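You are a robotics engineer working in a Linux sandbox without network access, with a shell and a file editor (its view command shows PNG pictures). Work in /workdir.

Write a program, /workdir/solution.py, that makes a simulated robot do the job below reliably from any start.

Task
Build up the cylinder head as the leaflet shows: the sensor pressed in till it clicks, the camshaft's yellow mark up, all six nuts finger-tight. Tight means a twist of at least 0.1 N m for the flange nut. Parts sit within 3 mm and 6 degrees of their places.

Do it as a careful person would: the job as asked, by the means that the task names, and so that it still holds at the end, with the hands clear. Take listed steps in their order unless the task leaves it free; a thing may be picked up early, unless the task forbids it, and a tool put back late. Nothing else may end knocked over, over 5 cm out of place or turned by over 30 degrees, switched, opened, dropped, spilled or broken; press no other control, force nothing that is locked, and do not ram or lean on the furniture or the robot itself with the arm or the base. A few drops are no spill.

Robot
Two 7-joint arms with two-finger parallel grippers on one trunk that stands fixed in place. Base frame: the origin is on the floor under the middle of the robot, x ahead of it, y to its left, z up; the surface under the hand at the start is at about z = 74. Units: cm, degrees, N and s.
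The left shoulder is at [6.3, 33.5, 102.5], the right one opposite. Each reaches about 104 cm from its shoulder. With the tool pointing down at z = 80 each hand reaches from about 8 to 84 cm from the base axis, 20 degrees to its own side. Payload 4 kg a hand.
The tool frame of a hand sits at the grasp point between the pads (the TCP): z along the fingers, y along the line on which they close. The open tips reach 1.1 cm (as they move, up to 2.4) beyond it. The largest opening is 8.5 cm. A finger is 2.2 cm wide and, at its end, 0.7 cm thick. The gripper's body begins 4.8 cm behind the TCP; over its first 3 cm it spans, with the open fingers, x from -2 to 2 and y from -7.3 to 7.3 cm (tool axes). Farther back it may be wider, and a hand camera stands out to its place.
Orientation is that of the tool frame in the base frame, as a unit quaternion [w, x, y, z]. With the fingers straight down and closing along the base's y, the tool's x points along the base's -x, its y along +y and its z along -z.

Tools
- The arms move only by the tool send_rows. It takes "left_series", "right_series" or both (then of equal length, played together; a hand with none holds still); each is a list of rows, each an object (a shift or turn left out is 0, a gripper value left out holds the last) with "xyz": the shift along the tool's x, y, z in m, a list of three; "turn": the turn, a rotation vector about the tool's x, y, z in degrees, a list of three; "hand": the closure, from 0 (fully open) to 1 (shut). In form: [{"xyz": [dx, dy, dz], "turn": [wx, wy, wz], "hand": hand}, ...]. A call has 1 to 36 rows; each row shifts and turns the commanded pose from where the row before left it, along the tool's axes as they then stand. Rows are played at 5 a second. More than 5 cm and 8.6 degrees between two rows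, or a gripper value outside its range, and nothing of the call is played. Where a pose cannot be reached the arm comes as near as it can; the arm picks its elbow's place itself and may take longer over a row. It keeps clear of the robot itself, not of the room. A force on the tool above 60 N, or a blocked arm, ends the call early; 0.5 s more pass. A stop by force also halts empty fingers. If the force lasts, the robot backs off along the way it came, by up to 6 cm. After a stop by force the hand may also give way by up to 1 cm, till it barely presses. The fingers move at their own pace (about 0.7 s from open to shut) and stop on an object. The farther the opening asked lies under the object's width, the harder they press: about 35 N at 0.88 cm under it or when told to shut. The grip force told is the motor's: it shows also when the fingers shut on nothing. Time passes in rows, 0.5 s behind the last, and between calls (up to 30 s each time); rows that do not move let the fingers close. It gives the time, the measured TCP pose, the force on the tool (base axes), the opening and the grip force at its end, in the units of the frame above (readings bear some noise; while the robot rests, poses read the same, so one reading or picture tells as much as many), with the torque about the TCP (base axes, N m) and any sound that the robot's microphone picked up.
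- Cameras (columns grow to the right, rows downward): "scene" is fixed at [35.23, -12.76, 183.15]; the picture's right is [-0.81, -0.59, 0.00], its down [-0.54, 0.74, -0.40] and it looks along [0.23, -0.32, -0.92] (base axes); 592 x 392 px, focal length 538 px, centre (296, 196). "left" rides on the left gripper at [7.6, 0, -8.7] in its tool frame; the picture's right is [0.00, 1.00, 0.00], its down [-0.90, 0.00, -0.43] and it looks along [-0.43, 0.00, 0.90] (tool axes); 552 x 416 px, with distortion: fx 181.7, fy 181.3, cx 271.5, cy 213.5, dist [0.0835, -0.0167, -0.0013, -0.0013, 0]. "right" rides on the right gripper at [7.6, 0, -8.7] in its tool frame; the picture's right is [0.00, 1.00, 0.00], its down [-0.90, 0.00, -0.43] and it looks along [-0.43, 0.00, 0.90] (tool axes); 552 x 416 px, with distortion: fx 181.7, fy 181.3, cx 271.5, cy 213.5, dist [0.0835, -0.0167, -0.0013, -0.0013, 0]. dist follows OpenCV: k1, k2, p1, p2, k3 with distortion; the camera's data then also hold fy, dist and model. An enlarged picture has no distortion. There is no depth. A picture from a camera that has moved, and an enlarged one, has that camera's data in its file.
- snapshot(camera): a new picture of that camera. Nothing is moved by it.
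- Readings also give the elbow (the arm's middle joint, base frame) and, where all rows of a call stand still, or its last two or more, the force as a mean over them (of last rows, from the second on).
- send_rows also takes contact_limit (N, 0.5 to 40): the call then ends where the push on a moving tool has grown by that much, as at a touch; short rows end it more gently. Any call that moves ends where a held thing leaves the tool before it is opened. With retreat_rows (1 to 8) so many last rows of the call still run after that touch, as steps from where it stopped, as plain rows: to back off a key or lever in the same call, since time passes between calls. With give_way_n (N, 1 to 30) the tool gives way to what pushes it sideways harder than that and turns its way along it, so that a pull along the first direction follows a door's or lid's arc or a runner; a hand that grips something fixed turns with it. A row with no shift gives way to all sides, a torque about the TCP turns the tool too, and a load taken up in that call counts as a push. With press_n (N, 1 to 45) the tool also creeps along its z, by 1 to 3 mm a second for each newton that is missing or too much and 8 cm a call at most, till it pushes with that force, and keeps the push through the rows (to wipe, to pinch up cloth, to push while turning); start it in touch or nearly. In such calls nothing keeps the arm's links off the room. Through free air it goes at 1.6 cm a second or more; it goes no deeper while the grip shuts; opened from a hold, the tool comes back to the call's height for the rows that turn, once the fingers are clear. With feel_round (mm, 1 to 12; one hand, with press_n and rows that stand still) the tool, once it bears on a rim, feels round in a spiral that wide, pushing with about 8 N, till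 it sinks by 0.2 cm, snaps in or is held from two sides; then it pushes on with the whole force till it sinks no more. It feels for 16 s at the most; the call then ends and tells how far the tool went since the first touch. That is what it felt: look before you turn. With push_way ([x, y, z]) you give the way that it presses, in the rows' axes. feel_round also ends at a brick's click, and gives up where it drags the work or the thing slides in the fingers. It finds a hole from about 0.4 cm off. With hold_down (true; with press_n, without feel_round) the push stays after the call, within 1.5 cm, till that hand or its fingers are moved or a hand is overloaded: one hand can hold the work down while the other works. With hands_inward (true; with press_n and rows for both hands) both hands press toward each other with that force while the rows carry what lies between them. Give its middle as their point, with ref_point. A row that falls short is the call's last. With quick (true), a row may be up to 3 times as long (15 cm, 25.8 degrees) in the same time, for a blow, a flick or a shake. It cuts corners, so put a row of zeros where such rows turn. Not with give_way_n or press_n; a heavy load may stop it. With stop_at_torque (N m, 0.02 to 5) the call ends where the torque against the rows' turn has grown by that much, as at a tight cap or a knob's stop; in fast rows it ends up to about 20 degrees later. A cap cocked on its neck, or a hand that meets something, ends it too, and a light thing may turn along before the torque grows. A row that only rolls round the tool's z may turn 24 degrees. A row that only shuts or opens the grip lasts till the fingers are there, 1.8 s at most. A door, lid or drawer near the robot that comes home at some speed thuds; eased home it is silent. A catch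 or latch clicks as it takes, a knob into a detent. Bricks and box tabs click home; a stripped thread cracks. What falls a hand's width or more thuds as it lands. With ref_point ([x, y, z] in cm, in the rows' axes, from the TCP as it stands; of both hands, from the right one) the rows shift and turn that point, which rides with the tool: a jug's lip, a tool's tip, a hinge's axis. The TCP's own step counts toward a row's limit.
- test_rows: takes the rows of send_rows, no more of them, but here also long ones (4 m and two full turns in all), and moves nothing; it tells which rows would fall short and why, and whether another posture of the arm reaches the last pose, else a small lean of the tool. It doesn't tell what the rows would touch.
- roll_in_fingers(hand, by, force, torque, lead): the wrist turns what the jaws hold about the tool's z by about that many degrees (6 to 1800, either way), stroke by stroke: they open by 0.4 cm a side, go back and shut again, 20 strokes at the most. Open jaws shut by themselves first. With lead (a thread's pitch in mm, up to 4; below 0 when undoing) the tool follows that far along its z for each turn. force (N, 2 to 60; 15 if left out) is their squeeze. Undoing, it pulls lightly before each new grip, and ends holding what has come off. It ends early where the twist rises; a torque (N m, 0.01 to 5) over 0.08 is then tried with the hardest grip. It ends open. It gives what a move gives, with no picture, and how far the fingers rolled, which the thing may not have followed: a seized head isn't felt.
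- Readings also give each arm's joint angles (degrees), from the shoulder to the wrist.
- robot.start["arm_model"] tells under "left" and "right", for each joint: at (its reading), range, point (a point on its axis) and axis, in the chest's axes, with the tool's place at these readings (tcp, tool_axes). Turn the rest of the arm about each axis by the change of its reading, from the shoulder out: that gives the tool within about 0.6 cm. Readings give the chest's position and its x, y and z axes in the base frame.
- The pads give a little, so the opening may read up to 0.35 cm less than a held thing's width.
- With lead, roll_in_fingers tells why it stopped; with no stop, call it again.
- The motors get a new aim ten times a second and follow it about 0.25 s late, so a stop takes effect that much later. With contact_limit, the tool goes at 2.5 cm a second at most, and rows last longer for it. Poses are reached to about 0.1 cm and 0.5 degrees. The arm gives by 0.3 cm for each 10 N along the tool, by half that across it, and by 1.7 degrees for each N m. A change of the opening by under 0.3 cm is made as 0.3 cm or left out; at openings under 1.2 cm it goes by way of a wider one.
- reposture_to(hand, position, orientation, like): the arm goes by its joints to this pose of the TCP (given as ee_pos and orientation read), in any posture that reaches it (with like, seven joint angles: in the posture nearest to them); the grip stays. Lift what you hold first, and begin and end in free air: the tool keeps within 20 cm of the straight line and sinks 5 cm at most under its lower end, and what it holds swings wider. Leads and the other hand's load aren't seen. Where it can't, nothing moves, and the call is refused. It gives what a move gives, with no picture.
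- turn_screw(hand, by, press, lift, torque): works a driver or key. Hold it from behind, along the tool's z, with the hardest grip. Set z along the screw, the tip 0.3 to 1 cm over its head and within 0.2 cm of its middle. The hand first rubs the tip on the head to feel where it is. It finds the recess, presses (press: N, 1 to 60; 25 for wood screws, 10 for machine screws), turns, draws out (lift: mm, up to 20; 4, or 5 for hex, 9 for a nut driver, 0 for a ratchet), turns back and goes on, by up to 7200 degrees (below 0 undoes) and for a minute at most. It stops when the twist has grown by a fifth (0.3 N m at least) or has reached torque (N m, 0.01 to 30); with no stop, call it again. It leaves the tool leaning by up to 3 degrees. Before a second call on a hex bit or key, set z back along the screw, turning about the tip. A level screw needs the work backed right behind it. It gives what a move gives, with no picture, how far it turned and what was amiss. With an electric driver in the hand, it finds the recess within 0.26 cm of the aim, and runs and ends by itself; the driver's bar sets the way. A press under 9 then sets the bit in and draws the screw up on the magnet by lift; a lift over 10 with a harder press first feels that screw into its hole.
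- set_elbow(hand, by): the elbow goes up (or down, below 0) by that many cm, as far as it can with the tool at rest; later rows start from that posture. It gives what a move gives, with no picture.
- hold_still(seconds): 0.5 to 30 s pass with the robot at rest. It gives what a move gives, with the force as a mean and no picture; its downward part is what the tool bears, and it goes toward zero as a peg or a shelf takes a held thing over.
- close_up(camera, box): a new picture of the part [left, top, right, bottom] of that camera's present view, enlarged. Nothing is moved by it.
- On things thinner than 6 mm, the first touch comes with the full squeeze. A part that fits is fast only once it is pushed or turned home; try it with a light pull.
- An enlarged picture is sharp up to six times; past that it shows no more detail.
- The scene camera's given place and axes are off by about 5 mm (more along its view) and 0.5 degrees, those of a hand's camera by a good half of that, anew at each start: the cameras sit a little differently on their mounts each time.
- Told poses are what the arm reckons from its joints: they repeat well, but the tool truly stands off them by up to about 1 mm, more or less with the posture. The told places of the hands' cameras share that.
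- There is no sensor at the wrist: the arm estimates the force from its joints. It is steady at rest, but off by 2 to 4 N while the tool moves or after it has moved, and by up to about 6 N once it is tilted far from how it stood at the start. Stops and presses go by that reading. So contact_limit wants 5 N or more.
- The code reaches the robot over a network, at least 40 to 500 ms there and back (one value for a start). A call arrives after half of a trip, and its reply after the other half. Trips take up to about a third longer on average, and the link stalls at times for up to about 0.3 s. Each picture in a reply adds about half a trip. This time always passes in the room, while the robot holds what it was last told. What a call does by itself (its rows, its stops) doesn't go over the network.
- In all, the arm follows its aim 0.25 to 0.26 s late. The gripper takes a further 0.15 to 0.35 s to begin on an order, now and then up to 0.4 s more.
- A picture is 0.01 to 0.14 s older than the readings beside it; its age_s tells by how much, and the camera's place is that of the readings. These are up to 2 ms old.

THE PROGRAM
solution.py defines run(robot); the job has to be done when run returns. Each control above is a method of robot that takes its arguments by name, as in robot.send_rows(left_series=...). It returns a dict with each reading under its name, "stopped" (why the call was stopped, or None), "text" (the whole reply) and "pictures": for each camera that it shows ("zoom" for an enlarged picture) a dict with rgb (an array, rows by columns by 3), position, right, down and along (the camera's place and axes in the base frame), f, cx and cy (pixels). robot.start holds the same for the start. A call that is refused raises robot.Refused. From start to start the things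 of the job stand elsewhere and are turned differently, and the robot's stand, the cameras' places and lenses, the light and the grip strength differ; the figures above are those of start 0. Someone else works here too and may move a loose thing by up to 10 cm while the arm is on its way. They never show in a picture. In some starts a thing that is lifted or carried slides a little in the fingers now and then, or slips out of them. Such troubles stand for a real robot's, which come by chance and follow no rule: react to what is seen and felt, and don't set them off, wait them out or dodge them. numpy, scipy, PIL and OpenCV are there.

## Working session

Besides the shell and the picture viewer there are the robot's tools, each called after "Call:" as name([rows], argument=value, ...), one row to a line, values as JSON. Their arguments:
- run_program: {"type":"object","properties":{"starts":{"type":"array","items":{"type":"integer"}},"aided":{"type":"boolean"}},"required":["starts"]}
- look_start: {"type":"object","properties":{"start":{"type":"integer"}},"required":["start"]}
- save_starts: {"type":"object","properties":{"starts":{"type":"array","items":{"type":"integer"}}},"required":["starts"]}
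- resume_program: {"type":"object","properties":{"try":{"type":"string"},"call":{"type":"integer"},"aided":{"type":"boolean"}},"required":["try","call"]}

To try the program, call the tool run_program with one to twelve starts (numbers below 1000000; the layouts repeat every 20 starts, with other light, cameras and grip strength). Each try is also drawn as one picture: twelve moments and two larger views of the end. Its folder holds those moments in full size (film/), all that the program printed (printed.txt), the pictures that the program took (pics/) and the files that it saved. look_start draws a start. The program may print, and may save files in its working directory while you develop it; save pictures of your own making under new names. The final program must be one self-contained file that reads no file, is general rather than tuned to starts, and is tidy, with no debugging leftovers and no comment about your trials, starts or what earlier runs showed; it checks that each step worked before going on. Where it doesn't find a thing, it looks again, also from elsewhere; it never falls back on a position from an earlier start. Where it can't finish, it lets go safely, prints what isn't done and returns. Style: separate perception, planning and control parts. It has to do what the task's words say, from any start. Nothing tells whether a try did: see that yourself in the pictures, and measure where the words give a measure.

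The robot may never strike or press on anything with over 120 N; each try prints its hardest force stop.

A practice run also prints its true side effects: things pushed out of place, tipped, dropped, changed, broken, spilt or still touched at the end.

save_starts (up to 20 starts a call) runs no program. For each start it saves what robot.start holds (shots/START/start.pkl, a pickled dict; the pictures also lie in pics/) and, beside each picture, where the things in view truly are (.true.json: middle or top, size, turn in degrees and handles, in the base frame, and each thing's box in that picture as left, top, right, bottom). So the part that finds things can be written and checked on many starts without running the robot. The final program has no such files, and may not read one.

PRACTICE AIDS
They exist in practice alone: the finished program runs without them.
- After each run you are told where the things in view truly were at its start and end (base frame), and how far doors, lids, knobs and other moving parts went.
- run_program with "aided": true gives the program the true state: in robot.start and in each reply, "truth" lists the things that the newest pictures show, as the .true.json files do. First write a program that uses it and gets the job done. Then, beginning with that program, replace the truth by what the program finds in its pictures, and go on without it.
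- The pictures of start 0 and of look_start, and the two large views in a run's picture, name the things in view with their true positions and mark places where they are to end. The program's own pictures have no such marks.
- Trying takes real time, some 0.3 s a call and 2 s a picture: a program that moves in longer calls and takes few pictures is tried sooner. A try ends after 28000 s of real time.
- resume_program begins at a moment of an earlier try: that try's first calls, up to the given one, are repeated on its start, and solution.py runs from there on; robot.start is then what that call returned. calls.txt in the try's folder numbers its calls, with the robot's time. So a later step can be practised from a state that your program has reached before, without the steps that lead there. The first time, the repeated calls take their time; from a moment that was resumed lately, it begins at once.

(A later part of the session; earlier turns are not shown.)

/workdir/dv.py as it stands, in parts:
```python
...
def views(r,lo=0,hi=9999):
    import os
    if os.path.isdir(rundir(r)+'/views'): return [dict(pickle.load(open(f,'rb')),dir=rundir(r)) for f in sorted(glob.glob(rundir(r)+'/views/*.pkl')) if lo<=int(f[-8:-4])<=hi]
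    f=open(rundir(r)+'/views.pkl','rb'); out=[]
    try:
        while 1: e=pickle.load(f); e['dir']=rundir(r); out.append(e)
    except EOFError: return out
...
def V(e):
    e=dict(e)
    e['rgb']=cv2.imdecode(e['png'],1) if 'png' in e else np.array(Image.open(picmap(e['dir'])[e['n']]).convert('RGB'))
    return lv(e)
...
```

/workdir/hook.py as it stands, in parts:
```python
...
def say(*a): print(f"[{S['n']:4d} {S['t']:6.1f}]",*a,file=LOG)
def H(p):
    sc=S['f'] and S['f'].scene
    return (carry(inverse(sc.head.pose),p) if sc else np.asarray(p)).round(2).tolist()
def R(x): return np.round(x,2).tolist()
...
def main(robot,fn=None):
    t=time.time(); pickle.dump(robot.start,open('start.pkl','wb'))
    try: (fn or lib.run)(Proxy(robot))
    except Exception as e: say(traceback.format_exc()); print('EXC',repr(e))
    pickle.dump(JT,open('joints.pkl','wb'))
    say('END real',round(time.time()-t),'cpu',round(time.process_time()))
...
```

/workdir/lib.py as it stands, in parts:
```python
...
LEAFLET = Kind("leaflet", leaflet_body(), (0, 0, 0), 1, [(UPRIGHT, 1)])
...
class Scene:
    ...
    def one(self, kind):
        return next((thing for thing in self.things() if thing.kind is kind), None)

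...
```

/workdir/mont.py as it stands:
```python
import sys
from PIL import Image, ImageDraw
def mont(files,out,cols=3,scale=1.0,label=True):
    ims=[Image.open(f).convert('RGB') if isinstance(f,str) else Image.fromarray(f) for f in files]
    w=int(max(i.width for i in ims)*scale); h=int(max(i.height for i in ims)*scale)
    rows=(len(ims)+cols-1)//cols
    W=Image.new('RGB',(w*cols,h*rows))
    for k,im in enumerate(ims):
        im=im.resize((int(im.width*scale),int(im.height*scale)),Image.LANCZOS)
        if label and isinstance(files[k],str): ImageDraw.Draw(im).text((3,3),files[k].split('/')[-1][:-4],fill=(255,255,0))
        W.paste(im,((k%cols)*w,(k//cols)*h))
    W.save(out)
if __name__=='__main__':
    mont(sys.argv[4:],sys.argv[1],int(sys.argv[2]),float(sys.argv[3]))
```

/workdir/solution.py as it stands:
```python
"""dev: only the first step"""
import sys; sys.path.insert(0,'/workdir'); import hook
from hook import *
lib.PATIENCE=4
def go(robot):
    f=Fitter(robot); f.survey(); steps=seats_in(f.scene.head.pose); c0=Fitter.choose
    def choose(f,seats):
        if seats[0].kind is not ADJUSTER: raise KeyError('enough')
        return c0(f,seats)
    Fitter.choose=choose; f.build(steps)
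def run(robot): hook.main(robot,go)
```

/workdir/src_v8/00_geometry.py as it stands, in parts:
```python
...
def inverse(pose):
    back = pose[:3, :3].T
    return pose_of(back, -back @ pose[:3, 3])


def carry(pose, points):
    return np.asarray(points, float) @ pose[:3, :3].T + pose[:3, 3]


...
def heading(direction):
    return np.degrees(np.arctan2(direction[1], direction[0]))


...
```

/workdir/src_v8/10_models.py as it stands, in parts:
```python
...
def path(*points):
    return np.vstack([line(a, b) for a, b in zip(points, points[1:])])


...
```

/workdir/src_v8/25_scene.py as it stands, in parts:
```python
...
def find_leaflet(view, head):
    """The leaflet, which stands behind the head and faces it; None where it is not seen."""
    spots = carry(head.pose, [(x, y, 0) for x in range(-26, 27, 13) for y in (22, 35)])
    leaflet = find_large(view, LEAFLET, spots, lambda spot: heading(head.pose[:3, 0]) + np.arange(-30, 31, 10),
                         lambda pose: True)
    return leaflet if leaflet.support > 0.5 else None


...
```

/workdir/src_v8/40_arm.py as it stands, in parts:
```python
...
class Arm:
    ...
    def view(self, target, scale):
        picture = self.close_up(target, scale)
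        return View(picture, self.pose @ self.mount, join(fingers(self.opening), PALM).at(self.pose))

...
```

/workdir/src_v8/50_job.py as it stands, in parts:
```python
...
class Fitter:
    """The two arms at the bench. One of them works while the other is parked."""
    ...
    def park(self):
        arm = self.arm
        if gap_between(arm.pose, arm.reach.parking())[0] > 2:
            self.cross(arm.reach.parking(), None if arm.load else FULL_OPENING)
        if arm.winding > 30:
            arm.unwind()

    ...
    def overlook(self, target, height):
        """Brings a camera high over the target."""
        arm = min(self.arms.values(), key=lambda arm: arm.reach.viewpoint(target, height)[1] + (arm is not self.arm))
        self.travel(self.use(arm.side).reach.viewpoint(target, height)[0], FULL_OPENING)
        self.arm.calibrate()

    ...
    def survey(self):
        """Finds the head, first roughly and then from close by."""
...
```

```bash
cd /workdir && cat src/30_reach.py; head -40 src/00_geometry.py
```

```text
# ======================================================================================
# Planning: what the arms can reach
# ======================================================================================

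class Reach:
    """An arm's posture for a pose of its tool, with the elbow straight above the shoulder's line."""

    MOST_BEND = 114
    SWIVEL = 25                 # how far the elbow may truly stand to either side
    MOST_MOMENT = 342           # kg cm, that the shoulder can lift

    def __init__(self, start, side):
        self.payload = 0.0
        chest = pose_of(np.array(start["chest axes"]).T, start["chest position"])
        model = start["arm_model"][side]
        joints, tcp = carry(chest, model["point"]), carry(chest, model["tcp"])
        self.sign = -np.sign(model["axis"][0][2])
        self.shoulder = np.array([*joints[0, :2], joints[1, 2]])
        self.upper, self.lower, self.tool = (
            np.linalg.norm(a - b) for a, b in ((joints[1], joints[3]), (joints[3], joints[5]), (joints[5], tcp)))
        self.longest = self.upper + self.lower - 0.5

    def laden(self, mass):
        reach = copy(self)
        reach.payload = mass
        return reach

    def wrist(self, poses):
        return poses[..., :3, 3] - self.tool * poses[..., :3, 2]

    def swivel(self, pose, elbow):
        """By what angle the elbow stands aside from its highest place."""
        out = self.wrist(pose) - self.shoulder
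        return angle_between(np.cross(out, Z), np.cross(out, elbow - self.shoulder))

    def off_body(self, points):
        """How far the points are from the upright plane between the two shoulders."""
        aside = np.maximum(np.abs(points[..., 1]) - abs(self.shoulder[1]), 0)
        return np.hypot(points[..., 0] - self.shoulder[0], aside)

    def posture(self, poses):
        """The wrist's distance (more, where the load is too heavy for it), the forearm's direction,
        the wrist's bend in the arm's plane and at worst, and the twist of the last joint."""
        wrist, fingers_way = self.wrist(poses), poses[..., :3, 2]
        distance = np.linalg.norm(wrist - self.shoulder, axis=-1)
        out = unit(wrist - self.shoulder)
        hinge = unit(np.cross(Z, out))
        along = np.clip((self.upper ** 2 - self.lower ** 2 + distance ** 2) / (2 * distance),
                        -self.upper, self.upper)[..., None]
        elbow = self.shoulder + along * out + np.sqrt(self.upper ** 2 - along ** 2) * np.cross(out, hinge)
        forearm = unit(wrist - elbow)
        below = np.cross(hinge, forearm)
        dip = np.arctan2(np.sum(fingers_way * below, -1), np.sum(fingers_way * forearm, -1))
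        raised = np.maximum(np.radians(20) - dip, 0)[..., None]
        bend_axis = np.cross(np.cos(raised) * forearm - np.sin(raised) * below, fingers_way)
        twist = np.arctan2(-np.sum(bend_axis * poses[..., :3, 0], -1), -np.sum(bend_axis * poses[..., :3, 1], -1))
        sideways = np.tan(np.radians(self.SWIVEL)) * np.linalg.norm(np.cross(forearm, out), axis=-1, keepdims=True)
        bend = np.maximum(*(angle_between(forearm + side * hinge, fingers_way) for side in both(sideways)))
        moment = sum(mass * np.linalg.norm((point - self.shoulder)[..., :2], axis=-1)
                     for mass, point in ((1.98, elbow), (1.99, wrist), (1 + self.payload, poses[..., :3, 3])))
        distance = np.maximum(distance, self.longest + (moment - self.MOST_MOMENT) / 3.2)
        return distance, forearm, np.degrees(dip), bend, np.degrees(twist)

    def twist(self, pose):
        return self.posture(pose)[4]

    def strain(self, poses):
        """How awkward each pose is for the arm; infinite where it is out of reach."""
        distance, _, dip, bend, twist = self.posture(poses)
        strain = (np.maximum(distance - self.longest + 2, 0) / 4 + (twist / 170) ** 4
                  + np.maximum(25 - dip, 0) / 30 + np.maximum(bend - self.MOST_BEND + 8, 0) / 16)
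        fine = (distance < self.longest) & (distance > 28) & (dip > 0) & (bend < self.MOST_BEND) & (np.abs(twist) < 148)
        fine &= np.minimum(self.off_body(poses[..., :3, 3]), self.off_body(self.wrist(poses))) > 16
        return np.where(fine, strain, np.inf)

    def leaned_in(self, pose):
        """The pose, leaned about its TCP as little as brings it within reach."""
        for _ in range(40):
            distance, forearm, _, bend, _ = self.posture(pose)
            excess = max(np.degrees((distance - self.longest) / self.tool), (bend - self.MOST_BEND) / 2)
            if excess < 0:
                break
            lean = turn(np.cross(pose[:3, 2], forearm), min(excess + 0.05, 5))
            pose = pose_of(lean[:3, :3] @ pose[:3, :3], pose[:3, 3])
        return pose

    def swing(self, start, goal, start_twist, count=32):
        """Poses on the straight line from start to goal that keep the last joint in its range."""
        axis = np.cross(start[:3, 2], goal[:3, 2])
        lean, goal_twist = angle_between(start[:3, 2], goal[:3, 2]), self.twist(goal)
        start_twist += wrapped(self.twist(start) - start_twist)
        poses = []
        for part in np.linspace(0, 1, count + 1):
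            pose = pose_of(turn(axis, lean * part)[:3, :3] @ start[:3, :3],
                           start[:3, 3] + part * (goal[:3, 3] - start[:3, 3]))
            pose = pose @ turn(Z, start_twist + part * (goal_twist - start_twist) - self.twist(pose))
            poses.append(pose)
        return np.array(poses)

    def parking(self):
        side = np.sign(self.shoulder[1])
        return pointing_down(self.shoulder + [14, 28 * side, 9], 63 * side)

    def viewpoint(self, target, height):
        """A pose from which the camera sees the target, from as nearly above as the arm reaches."""
        out = unit((target - self.shoulder) * [1, 1, 0])
        for back in np.arange(0, 80, 2.0):
            lean = 12 + np.degrees(np.arctan2(back, height)) / 2 + min(back, 12)
            tool = pointing_down((0, 0, 0), heading(out)) @ turn(Y, lean)
            pose = moved(tool, target + height * Z - back * out - carry(tool, CAMERA_MOUNT[:3, 3]))
            if np.linalg.norm(self.wrist(pose) - self.shoulder) < self.longest - 1:
                break
        return pose, back
"""Builds up a cylinder head: lash adjusters, roller followers, sensor, camshaft, caps, nuts.

Units are cm, degrees, N and s. Poses are 4 x 4 matrices.
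The file has five parts: geometry, models, perception, planning and control.
"""
from collections import Counter
from copy import copy
from dataclasses import dataclass
from functools import cached_property, lru_cache
from itertools import product
from operator import itemgetter

import cv2
import numpy as np
from scipy import fft
from scipy.spatial.transform import Rotation

# ======================================================================================
# Geometry
# ======================================================================================

X, Y, Z = np.eye(3)


def unit(v):
    v = np.asarray(v, float)
    return v / (np.linalg.norm(v, axis=-1, keepdims=True) + 1e-12)


def pose_of(rotation=np.eye(3), position=(0, 0, 0)):
    pose = np.eye(4)
    pose[:3, :3], pose[:3, 3] = rotation, position
    return pose


def shift(x=0.0, y=0.0, z=0.0):
    return pose_of(position=(x, y, z))


def turn(axis, angle):
```

```bash
cd /workdir && cat ed.py build.sh
cat > leafdev.py <<'E'
"""dev: the leaflet from hand views"""
import sys; sys.path.insert(0,'/workdir'); import hook
from hook import *
def go(robot):
    f=Fitter(robot); f.survey(); hd=f.scene.head
    def show(tag,L):
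        if L is None: say(tag,'NONE'); return
        P=inverse(hd.pose)@L.pose; say(tag,R(P[:3,3]),round(heading(P[:3,0]),1),R(L.support))
    show('LEAF scene',f.scene.one(LEAFLET))
    for x,y,h in ((0,24,52),(-16,24,52),(16,24,52),(0,30,60)):
        t=carry(hd.pose,(x,y,0)); f.overlook(t,h); v=f.arm.view(t,1)
        show(f'LEAF {x} {y} {h} eye {H(v.eye)}',find_leaflet(v,hd))
    f.park()
def run(robot): hook.main(robot,go)
E
./build.sh && cp leafdev.py solution.py
```

```text
def sub(f,a,b):
    f='/workdir/src/'+f if '/' not in f else f
    s=open(f).read(); assert s.count(a)==1,(f,a,s.count(a)); open(f,'w').write(s.replace(a,b))
def cut(f,a,b,new):
    f='/workdir/src/'+f if '/' not in f else f
    s=open(f).read(); i=s.index(a); j=s.index(b,i+1) if b else len(s); open(f,'w').write(s[:i]+new+s[j:])
#!/bin/bash
cd /workdir && cat src/*.py > lib.py && python3 -c "import lib" && [ "$1" = sol ] && cp lib.py solution.py
exit 0
```

Call:
run_program(starts=[134,84,112,40,56,58])

```text
start 134: the program ran to its end; ended at 41 s after 18 calls; force stops 0; side effects: none; picture: runs/034_start134/film.png
truly, at the start (base frame, cm): lash adjuster middle [66.8, -47.9, 75.8], turned 142.0 degrees; roller follower middle [69.7, -53.4, 74.9], turned -20.0 degrees; roller follower middle [61.5, -21.0, 75.4], turned 6.0 degrees; lash adjuster middle [51.6, -29.6, 75.8], turned 147.0 degrees; roller follower middle [86.4, -39.9, 74.9], turned 15.0 degrees; lash adjuster middle [48.3, -34.0, 75.8], turned -39.0 degrees; roller follower middle [57.8, -63.2, 74.9], turned -63.0 degrees; camshaft middle [38.2, -66.3, 78.1], turned 135.0 degrees; bearing cap middle [17.9, -82.6, 74.9], turned -149.0 degrees; bearing cap middle [15.5, -65.4, 74.9], turned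 118.0 degrees; bearing cap middle [7.8, -79.6, 74.9], turned -78.0 degrees; flange nut middle [32.9, -44.9, 74.6], turned 23.0 degrees; flange nut middle [44.2, -81.3, 74.6], turned 32.0 degrees; flange nut middle [23.0, -65.6, 74.6], turned -150.0 degrees; flange nut middle [22.6, -59.2, 74.6], turned 44.0 degrees; flange nut middle [26.7, -74.0, 74.6], turned 105.0 degrees
truly, at the end (base frame, cm): lash adjuster middle [66.8, -47.9, 75.8], turned 142.0 degrees; roller follower middle [69.7, -53.4, 74.9], turned -20.0 degrees; lash adjuster middle [50.6, -61.8, 75.8], turned -156.0 degrees; roller follower middle [61.5, -21.0, 75.4], turned 6.0 degrees; lash adjuster middle [51.6, -29.6, 75.8], turned 147.0 degrees; roller follower middle [86.4, -39.9, 74.9], turned 15.0 degrees; lash adjuster middle [48.3, -34.0, 75.8], turned -39.0 degrees; roller follower middle [57.8, -63.2, 74.9], turned -63.0 degrees; camshaft middle [38.2, -66.3, 78.1], turned 135.0 degrees; bearing cap middle [17.9, -82.6, 74.9], turned -149.0 degrees; bearing cap middle [15.5, -65.4, 74.9], turned 118.0 degrees; bearing cap middle [7.8, -79.6, 74.9], turned -78.0 degrees; flange nut middle [32.9, -44.9, 74.6], turned 23.0 degrees; flange nut middle [44.2, -81.3, 74.6], turned 32.0 degrees; flange nut middle [23.0, -65.6, 74.6], turned -150.0 degrees; flange nut middle [22.6, -59.2, 74.6], turned 44.0 degrees

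start 84: the program ran to its end; ended at 39 s after 17 calls; force stops 0; side effects: none; picture: runs/034_start84/film.png
truly, at the start (base frame, cm): lash adjuster middle [50.4, 39.9, 75.8], turned -163.0 degrees; roller follower middle [64.3, 60.7, 74.9], turned -18.0 degrees; lash adjuster middle [53.0, 27.5, 75.8], turned 70.0 degrees; roller follower middle [59.5, 50.5, 75.8], turned 28.0 degrees; lash adjuster middle [53.5, 49.9, 75.8], turned 170.0 degrees; roller follower middle [54.4, 59.0, 74.9], turned -80.0 degrees; lash adjuster middle [55.6, 23.5, 75.8], turned 33.0 degrees; roller follower middle [53.5, 41.3, 74.7], turned 2.0 degrees; camshaft middle [65.0, 2.2, 76.7], turned -1.0 degrees; bearing cap middle [69.3, -12.6, 74.9], turned -77.0 degrees; bearing cap middle [64.3, -19.3, 74.9], turned 88.0 degrees; bearing cap middle [84.2, -14.2, 74.9], turned 67.0 degrees; flange nut middle [73.6, -36.7, 74.6], turned 173.0 degrees; flange nut middle [81.7, -2.9, 74.6], turned -49.0 degrees; flange nut middle [59.5, -26.8, 74.6], turned -104.0 degrees; flange nut middle [52.8, 9.3, 74.6], turned 100.0 degrees
truly, at the end (base frame, cm): lash adjuster middle [50.4, 39.9, 75.8], turned -163.0 degrees; roller follower middle [64.3, 60.7, 74.9], turned -18.0 degrees; lash adjuster middle [53.0, 27.5, 75.8], turned 70.0 degrees; roller follower middle [59.5, 50.5, 75.8], turned 28.0 degrees; lash adjuster middle [53.5, 49.9, 75.8], turned 170.0 degrees; roller follower middle [54.4, 59.0, 74.9], turned -80.0 degrees; lash adjuster middle [55.6, 23.5, 75.8], turned 33.0 degrees; roller follower middle [53.5, 41.3, 74.7], turned 2.0 degrees; camshaft middle [65.0, 2.2, 76.7], turned -1.0 degrees; bearing cap middle [69.3, -12.6, 74.9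], turned -77.0 degrees; bearing cap middle [64.3, -19.3, 74.9], turned 88.0 degrees; bearing cap middle [84.2, -14.2, 74.9], turned 67.0 degrees; flange nut middle [73.6, -36.7, 74.6], turned 173.0 degrees; flange nut middle [81.7, -2.9, 74.6], turned -49.0 degrees; flange nut middle [59.5, -26.8, 74.6], turned -104.0 degrees; flange nut middle [52.8, 9.3, 74.6], turned 100.0 degrees

start 112: the program ran to its end; ended at 62 s after 19 calls; force stops 0; side effects: none; picture: runs/034_start112/film.png
truly, at the start (base frame, cm): lash adjuster middle [52.7, 43.8, 75.8], turned -146.0 degrees; roller follower middle [63.9, 39.1, 75.8], turned -52.0 degrees; lash adjuster middle [83.0, 34.3, 75.8], turned -165.0 degrees; roller follower middle [56.3, 17.2, 74.7], turned -172.0 degrees; lash adjuster middle [53.1, 7.7, 75.8], turned -97.0 degrees; roller follower middle [55.1, 28.9, 75.8], turned 51.0 degrees; lash adjuster middle [57.1, 44.0, 75.8], turned 19.0 degrees; roller follower middle [52.9, 11.5, 74.9], turned -83.0 degrees; camshaft middle [81.3, 7.7, 76.2], turned -87.0 degrees; bearing cap middle [53.7, 1.1, 74.9], turned -124.0 degrees; bearing cap middle [58.8, -27.4, 74.9], turned 72.0 degrees; bearing cap middle [71.3, -49.3, 74.9], turned 135.0 degrees; flange nut middle [55.2, -14.5, 74.6], turned -7.0 degrees; flange nut middle [77.7, -29.5, 74.6], turned 15.0 degrees; flange nut middle [66.9, -31.1, 74.6], turned 91.0 degrees; flange nut middle [75.8, -34.0, 74.6], turned 176.0 degrees
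truly, at the end (base frame, cm): lash adjuster middle [52.7, 43.8, 75.8], turned -146.0 degrees; roller follower middle [63.9, 39.1, 75.8], turned -52.0 degrees; lash adjuster middle [83.0, 34.3, 75.8], turned -165.0 degrees; roller follower middle [56.3, 17.2, 74.7], turned -172.0 degrees; lash adjuster middle [53.1, 7.7, 75.8], turned -97.0 degrees; roller follower middle [55.1, 28.9, 75.8], turned 51.0 degrees; lash adjuster middle [57.1, 44.0, 75.8], turned 19.0 degrees; roller follower middle [52.9, 11.5, 74.9], turned -83.0 degrees; camshaft middle [81.3, 7.7, 76.2], turned -87.0 degrees; bearing cap middle [53.7, 1.1, 74.9], turned -124.0 degrees; bearing cap middle [58.8, -27.4, 74.9], turned 72.0 degrees; bearing cap middle [71.3, -49.3, 74.9], turned 135.0 degrees; flange nut middle [55.2, -14.5, 74.6], turned -7.0 degrees; flange nut middle [77.7, -29.5, 74.6], turned 15.0 degrees; flange nut middle [66.9, -31.1, 74.6], turned 91.0 degrees; flange nut middle [75.8, -34.0, 74.6], turned 176.0 degrees

start 40: the program ran to its end; ended at 48 s after 18 calls; force stops 0; side effects: none; picture: runs/034_start40/film.png
truly, at the start (base frame, cm): lash adjuster middle [69.2, -46.9, 75.8], turned 1.0 degrees; roller follower middle [76.1, -49.1, 74.9], turned -150.0 degrees; lash adjuster middle [82.7, -29.5, 75.8], turned 74.0 degrees; roller follower middle [83.5, -45.7, 74.9], turned -69.0 degrees; lash adjuster middle [84.9, -20.6, 75.8], turned 0.0 degrees; roller follower middle [88.7, -16.6, 74.9], turned 130.0 degrees; lash adjuster middle [48.5, -33.1, 75.8], turned 163.0 degrees; roller follower middle [41.4, -43.7, 74.9], turned 115.0 degrees; camshaft middle [40.1, -63.4, 78.1], turned 139.0 degrees; bearing cap middle [58.0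, -63.4, 74.9], turned 12.0 degrees; bearing cap middle [18.8, -60.7, 74.9], turned -61.0 degrees; bearing cap middle [31.4, -72.6, 74.9], turned 14.0 degrees; flange nut middle [37.9, -72.0, 74.6], turned 128.0 degrees; flange nut middle [28.4, -78.0, 74.6], turned -103.0 degrees; flange nut middle [48.3, -83.0, 74.6], turned -147.0 degrees; flange nut middle [31.6, -46.3, 74.6], turned -125.0 degrees
truly, at the end (base frame, cm): lash adjuster middle [69.2, -46.9, 75.8], turned 1.0 degrees; roller follower middle [76.1, -49.1, 74.9], turned -150.0 degrees; lash adjuster middle [82.7, -29.5, 75.8], turned 74.0 degrees; roller follower middle [83.5, -45.7, 74.9], turned -69.0 degrees; lash adjuster middle [84.9, -20.6, 75.8], turned 0.0 degrees; roller follower middle [88.7, -16.6, 74.9], turned 130.0 degrees; lash adjuster middle [48.5, -33.1, 75.8], turned 163.0 degrees; roller follower middle [41.4, -43.7, 74.9], turned 115.0 degrees; camshaft middle [40.1, -63.4, 78.1], turned 139.0 degrees; bearing cap middle [58.0, -63.4, 74.9], turned 12.0 degrees; bearing cap middle [18.8, -60.7, 74.9], turned -61.0 degrees; bearing cap middle [31.4, -72.6, 74.9], turned 14.0 degrees; flange nut middle [37.9, -72.0, 74.6], turned 128.0 degrees; flange nut middle [28.4, -78.0, 74.6], turned -103.0 degrees; flange nut middle [48.3, -83.0, 74.6], turned -147.0 degrees; flange nut middle [31.6, -46.3, 74.6], turned -125.0 degrees

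start 56: the program ran to its end; ended at 42 s after 19 calls; force stops 0; side effects: none; picture: runs/034_start56/film.png
truly, at the start (base frame, cm): lash adjuster middle [47.3, 72.1, 75.8], turned 131.0 degrees; roller follower middle [28.8, 89.6, 74.9], turned 97.0 degrees; lash adjuster middle [44.7, 70.4, 75.8], turned 111.0 degrees; roller follower middle [12.1, 82.5, 74.9], turned 19.0 degrees; lash adjuster middle [22.3, 54.7, 75.8], turned 131.0 degrees; roller follower middle [15.5, 69.4, 75.8], turned 86.0 degrees; lash adjuster middle [34.3, 49.0, 76.6], turned -34.0 degrees; roller follower middle [26.5, 59.2, 75.5], turned 82.0 degrees; camshaft middle [64.1, 36.7, 78.1], turned -141.0 degrees; bearing cap middle [38.9, 37.9, 74.9], turned 137.0 degrees; bearing cap middle [58.2, 63.3, 74.9], turned -83.0 degrees; bearing cap middle [76.0, 19.2, 74.9], turned -109.0 degrees; flange nut middle [52.8, 22.7, 74.6], turned 32.0 degrees; flange nut middle [78.3, 46.9, 74.6], turned 35.0 degrees; flange nut middle [77.7, 24.9, 74.6], turned 104.0 degrees; flange nut middle [66.0, 26.7, 74.6], turned -20.0 degrees
truly, at the end (base frame, cm): lash adjuster middle [47.3, 72.1, 75.8], turned 131.0 degrees; roller follower middle [28.8, 89.6, 74.9], turned 97.0 degrees; lash adjuster middle [44.7, 70.4, 75.8], turned 111.0 degrees; roller follower middle [12.1, 82.5, 74.9], turned 19.0 degrees; lash adjuster middle [22.3, 54.7, 75.8], turned 131.0 degrees; roller follower middle [15.5, 69.4, 75.8], turned 86.0 degrees; lash adjuster middle [34.3, 49.0, 76.6], turned -34.0 degrees; roller follower middle [26.5, 59.2, 75.5], turned 82.0 degrees; camshaft middle [64.1, 36.7, 78.1], turned -141.0 degrees; bearing cap middle [38.9, 37.9, 74.9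], turned 137.0 degrees; bearing cap middle [58.2, 63.3, 74.9], turned -83.0 degrees; bearing cap middle [76.0, 19.2, 74.9], turned -109.0 degrees; flange nut middle [52.8, 22.7, 74.6], turned 32.0 degrees; flange nut middle [78.3, 46.9, 74.6], turned 35.0 degrees; flange nut middle [77.7, 24.9, 74.6], turned 104.0 degrees; flange nut middle [66.0, 26.7, 74.6], turned -20.0 degrees

start 58: the program ran to its end; ended at 57 s after 19 calls; force stops 0; side effects: none; picture: runs/034_start58/film.png
truly, at the start (base frame, cm): lash adjuster middle [73.3, 25.3, 75.8], turned 10.0 degrees; roller follower middle [75.8, 35.3, 74.9], turned -93.0 degrees; lash adjuster middle [54.2, 3.0, 75.8], turned -52.0 degrees; roller follower middle [51.7, 21.4, 74.9], turned -149.0 degrees; lash adjuster middle [87.9, 21.1, 75.8], turned -2.0 degrees; roller follower middle [55.5, 10.1, 74.9], turned -7.0 degrees; lash adjuster middle [58.9, 23.7, 76.7], turned 29.0 degrees; roller follower middle [54.2, 38.7, 74.9], turned -5.0 degrees; camshaft middle [82.8, -4.0, 76.2], turned 89.0 degrees; bearing cap middle [58.3, -55.1, 74.9], turned 61.0 degrees; bearing cap middle [74.8, -40.1, 74.9], turned -140.0 degrees; bearing cap middle [59.4, -34.3, 74.9], turned 55.0 degrees; flange nut middle [77.2, -18.2, 74.6], turned 13.0 degrees; flange nut middle [62.5, -41.3, 74.6], turned 65.0 degrees; flange nut middle [53.4, -42.7, 74.6], turned 114.0 degrees; flange nut middle [78.5, -32.9, 74.6], turned 124.0 degrees
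truly, at the end (base frame, cm): lash adjuster middle [73.3, 25.3, 75.8], turned 10.0 degrees; roller follower middle [75.8, 35.3, 74.9], turned -93.0 degrees; lash adjuster middle [54.2, 3.0, 75.8], turned -52.0 degrees; roller follower middle [51.7, 21.4, 74.9], turned -149.0 degrees; lash adjuster middle [87.9, 21.1, 75.8], turned -2.0 degrees; roller follower middle [55.5, 10.1, 74.9], turned -7.0 degrees; lash adjuster middle [58.9, 23.7, 76.7], turned 29.0 degrees; roller follower middle [54.2, 38.7, 74.9], turned -5.0 degrees; camshaft middle [82.8, -4.0, 76.2], turned 89.0 degrees; bearing cap middle [58.3, -55.1, 74.9], turned 61.0 degrees; bearing cap middle [74.8, -40.1, 74.9], turned -140.0 degrees; bearing cap middle [59.4, -34.3, 74.9], turned 55.0 degrees; flange nut middle [77.2, -18.2, 74.6], turned 13.0 degrees; flange nut middle [62.5, -41.3, 74.6], turned 65.0 degrees; flange nut middle [53.4, -42.7, 74.6], turned 114.0 degrees; flange nut middle [78.5, -32.9, 74.6], turned 124.0 degrees
```

```bash
cd /workdir && for s in 134 84 112 40 56 58; do echo == $s; grep -E "LEAF|TROUBLE|Error" runs/034_start$s/log.txt | cut -c14-130; done; cat > g4.py <<'E'
from dv import *
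ims=[]
for s in (134,84,112,40,56,58):
    L=views(f'034_start{s}')[-4:]
    ims.append(np.hstack([cv2.resize(V(e).rgb,None,fx=.55,fy=.55,interpolation=cv2.INTER_AREA) for e in L]))
Image.fromarray(np.vstack(ims)).save('v/m.png')
E
python3 g4.py
```

```text
== 134
 LEAF scene NONE
 LEAF 0 24 52 eye [0.46, 22.05, 51.59] [2.95, 24.16, 0.3] -11.4 0.82
 LEAF -16 24 52 eye [-13.23, 18.62, 51.55] [2.94, 24.18, 0.29] -11.4 0.88
 LEAF 16 24 52 eye [15.91, 24.02, 51.62] [3.03, 24.16, 0.35] -11.4 0.86
 LEAF 0 30 60 eye [1.93, 22.25, 59.51] [3.0, 24.19, 0.35] -11.4 0.81
== 84
 LEAF scene NONE
 LEAF 0 24 52 eye [-1.77, 14.3, 51.76] [-6.11, 15.56, 0.27] 5.4 0.83
 LEAF -16 24 52 eye [-16.0, 14.28, 51.52] [-6.14, 15.55, 0.28] 5.5 0.84
 LEAF 16 24 52 eye [11.9, 13.15, 51.71] [-6.1, 15.58, 0.32] 5.3 0.9
 LEAF 0 30 60 eye [-3.08, 12.51, 59.73] [-6.11, 15.61, 0.3] 5.4 0.9
== 112
 LEAF scene [5.91, 27.67, 0.47] 5.3 0.81
 LEAF 0 24 52 eye [-4.01, 12.43, 51.72] [5.76, 27.24, 0.3] 4.7 0.98
 LEAF -16 24 52 eye [-17.67, 13.95, 51.69] [5.76, 27.2, 0.37] 5.0 0.92
 LEAF 16 24 52 eye [18.05, 14.09, 51.54] [6.06, 27.41, 0.12] 4.9 0.93
 LEAF 0 30 60 eye [8.0, 9.55, 59.47] [6.06, 27.46, 0.48] 5.0 0.97
== 40
 LEAF scene [-2.12, 24.68, -0.43] -3.5 0.87
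 LEAF 0 24 52 eye [0.71, 21.84, 51.89] [-2.18, 24.66, 0.38] -3.4 0.84
 LEAF -16 24 52 eye [-12.58, 18.75, 51.79] [-2.07, 24.68, 0.5] -2.8 0.87
 LEAF 16 24 52 eye [16.03, 23.78, 51.89] [-2.09, 24.61, 0.37] -3.4 0.91
 LEAF 0 30 60 eye [3.43, 20.37, 59.73] [-2.16, 24.68, 0.49] -3.5 0.85
== 56
 LEAF scene [3.41, 25.11, 0.12] 1.7 0.86
 LEAF 0 24 52 eye [-0.09, 24.16, 51.84] [3.45, 25.18, 0.08] 1.5 0.99
 LEAF -16 24 52 eye [-16.16, 23.97, 51.8] [3.43, 25.17, 0.17] 1.6 0.93
 LEAF 16 24 52 eye [16.04, 24.24, 51.66] [3.47, 25.13, 0.14] 1.3 0.9
 LEAF 0 30 60 eye [-0.84, 26.15, 59.9] [3.49, 25.18, 0.11] 1.5 0.83
== 58
 LEAF scene [-7.08, 26.81, -0.6] 4.0 0.87
 LEAF 0 24 52 eye [4.15, 12.7, 51.48] [-7.08, 26.88, 0.31] 3.9 0.99
 LEAF -16 24 52 eye [-18.37, 14.1, 52.0] [-7.08, 27.01, 0.24] 3.6 0.96
 LEAF 16 24 52 eye [17.95, 14.28, 51.42] [-7.0, 26.88, 0.16] 3.9 0.95
 LEAF 0 30 60 eye [7.09, 9.19, 59.52] [-7.09, 26.85, 0.42] 3.6 0.97
```

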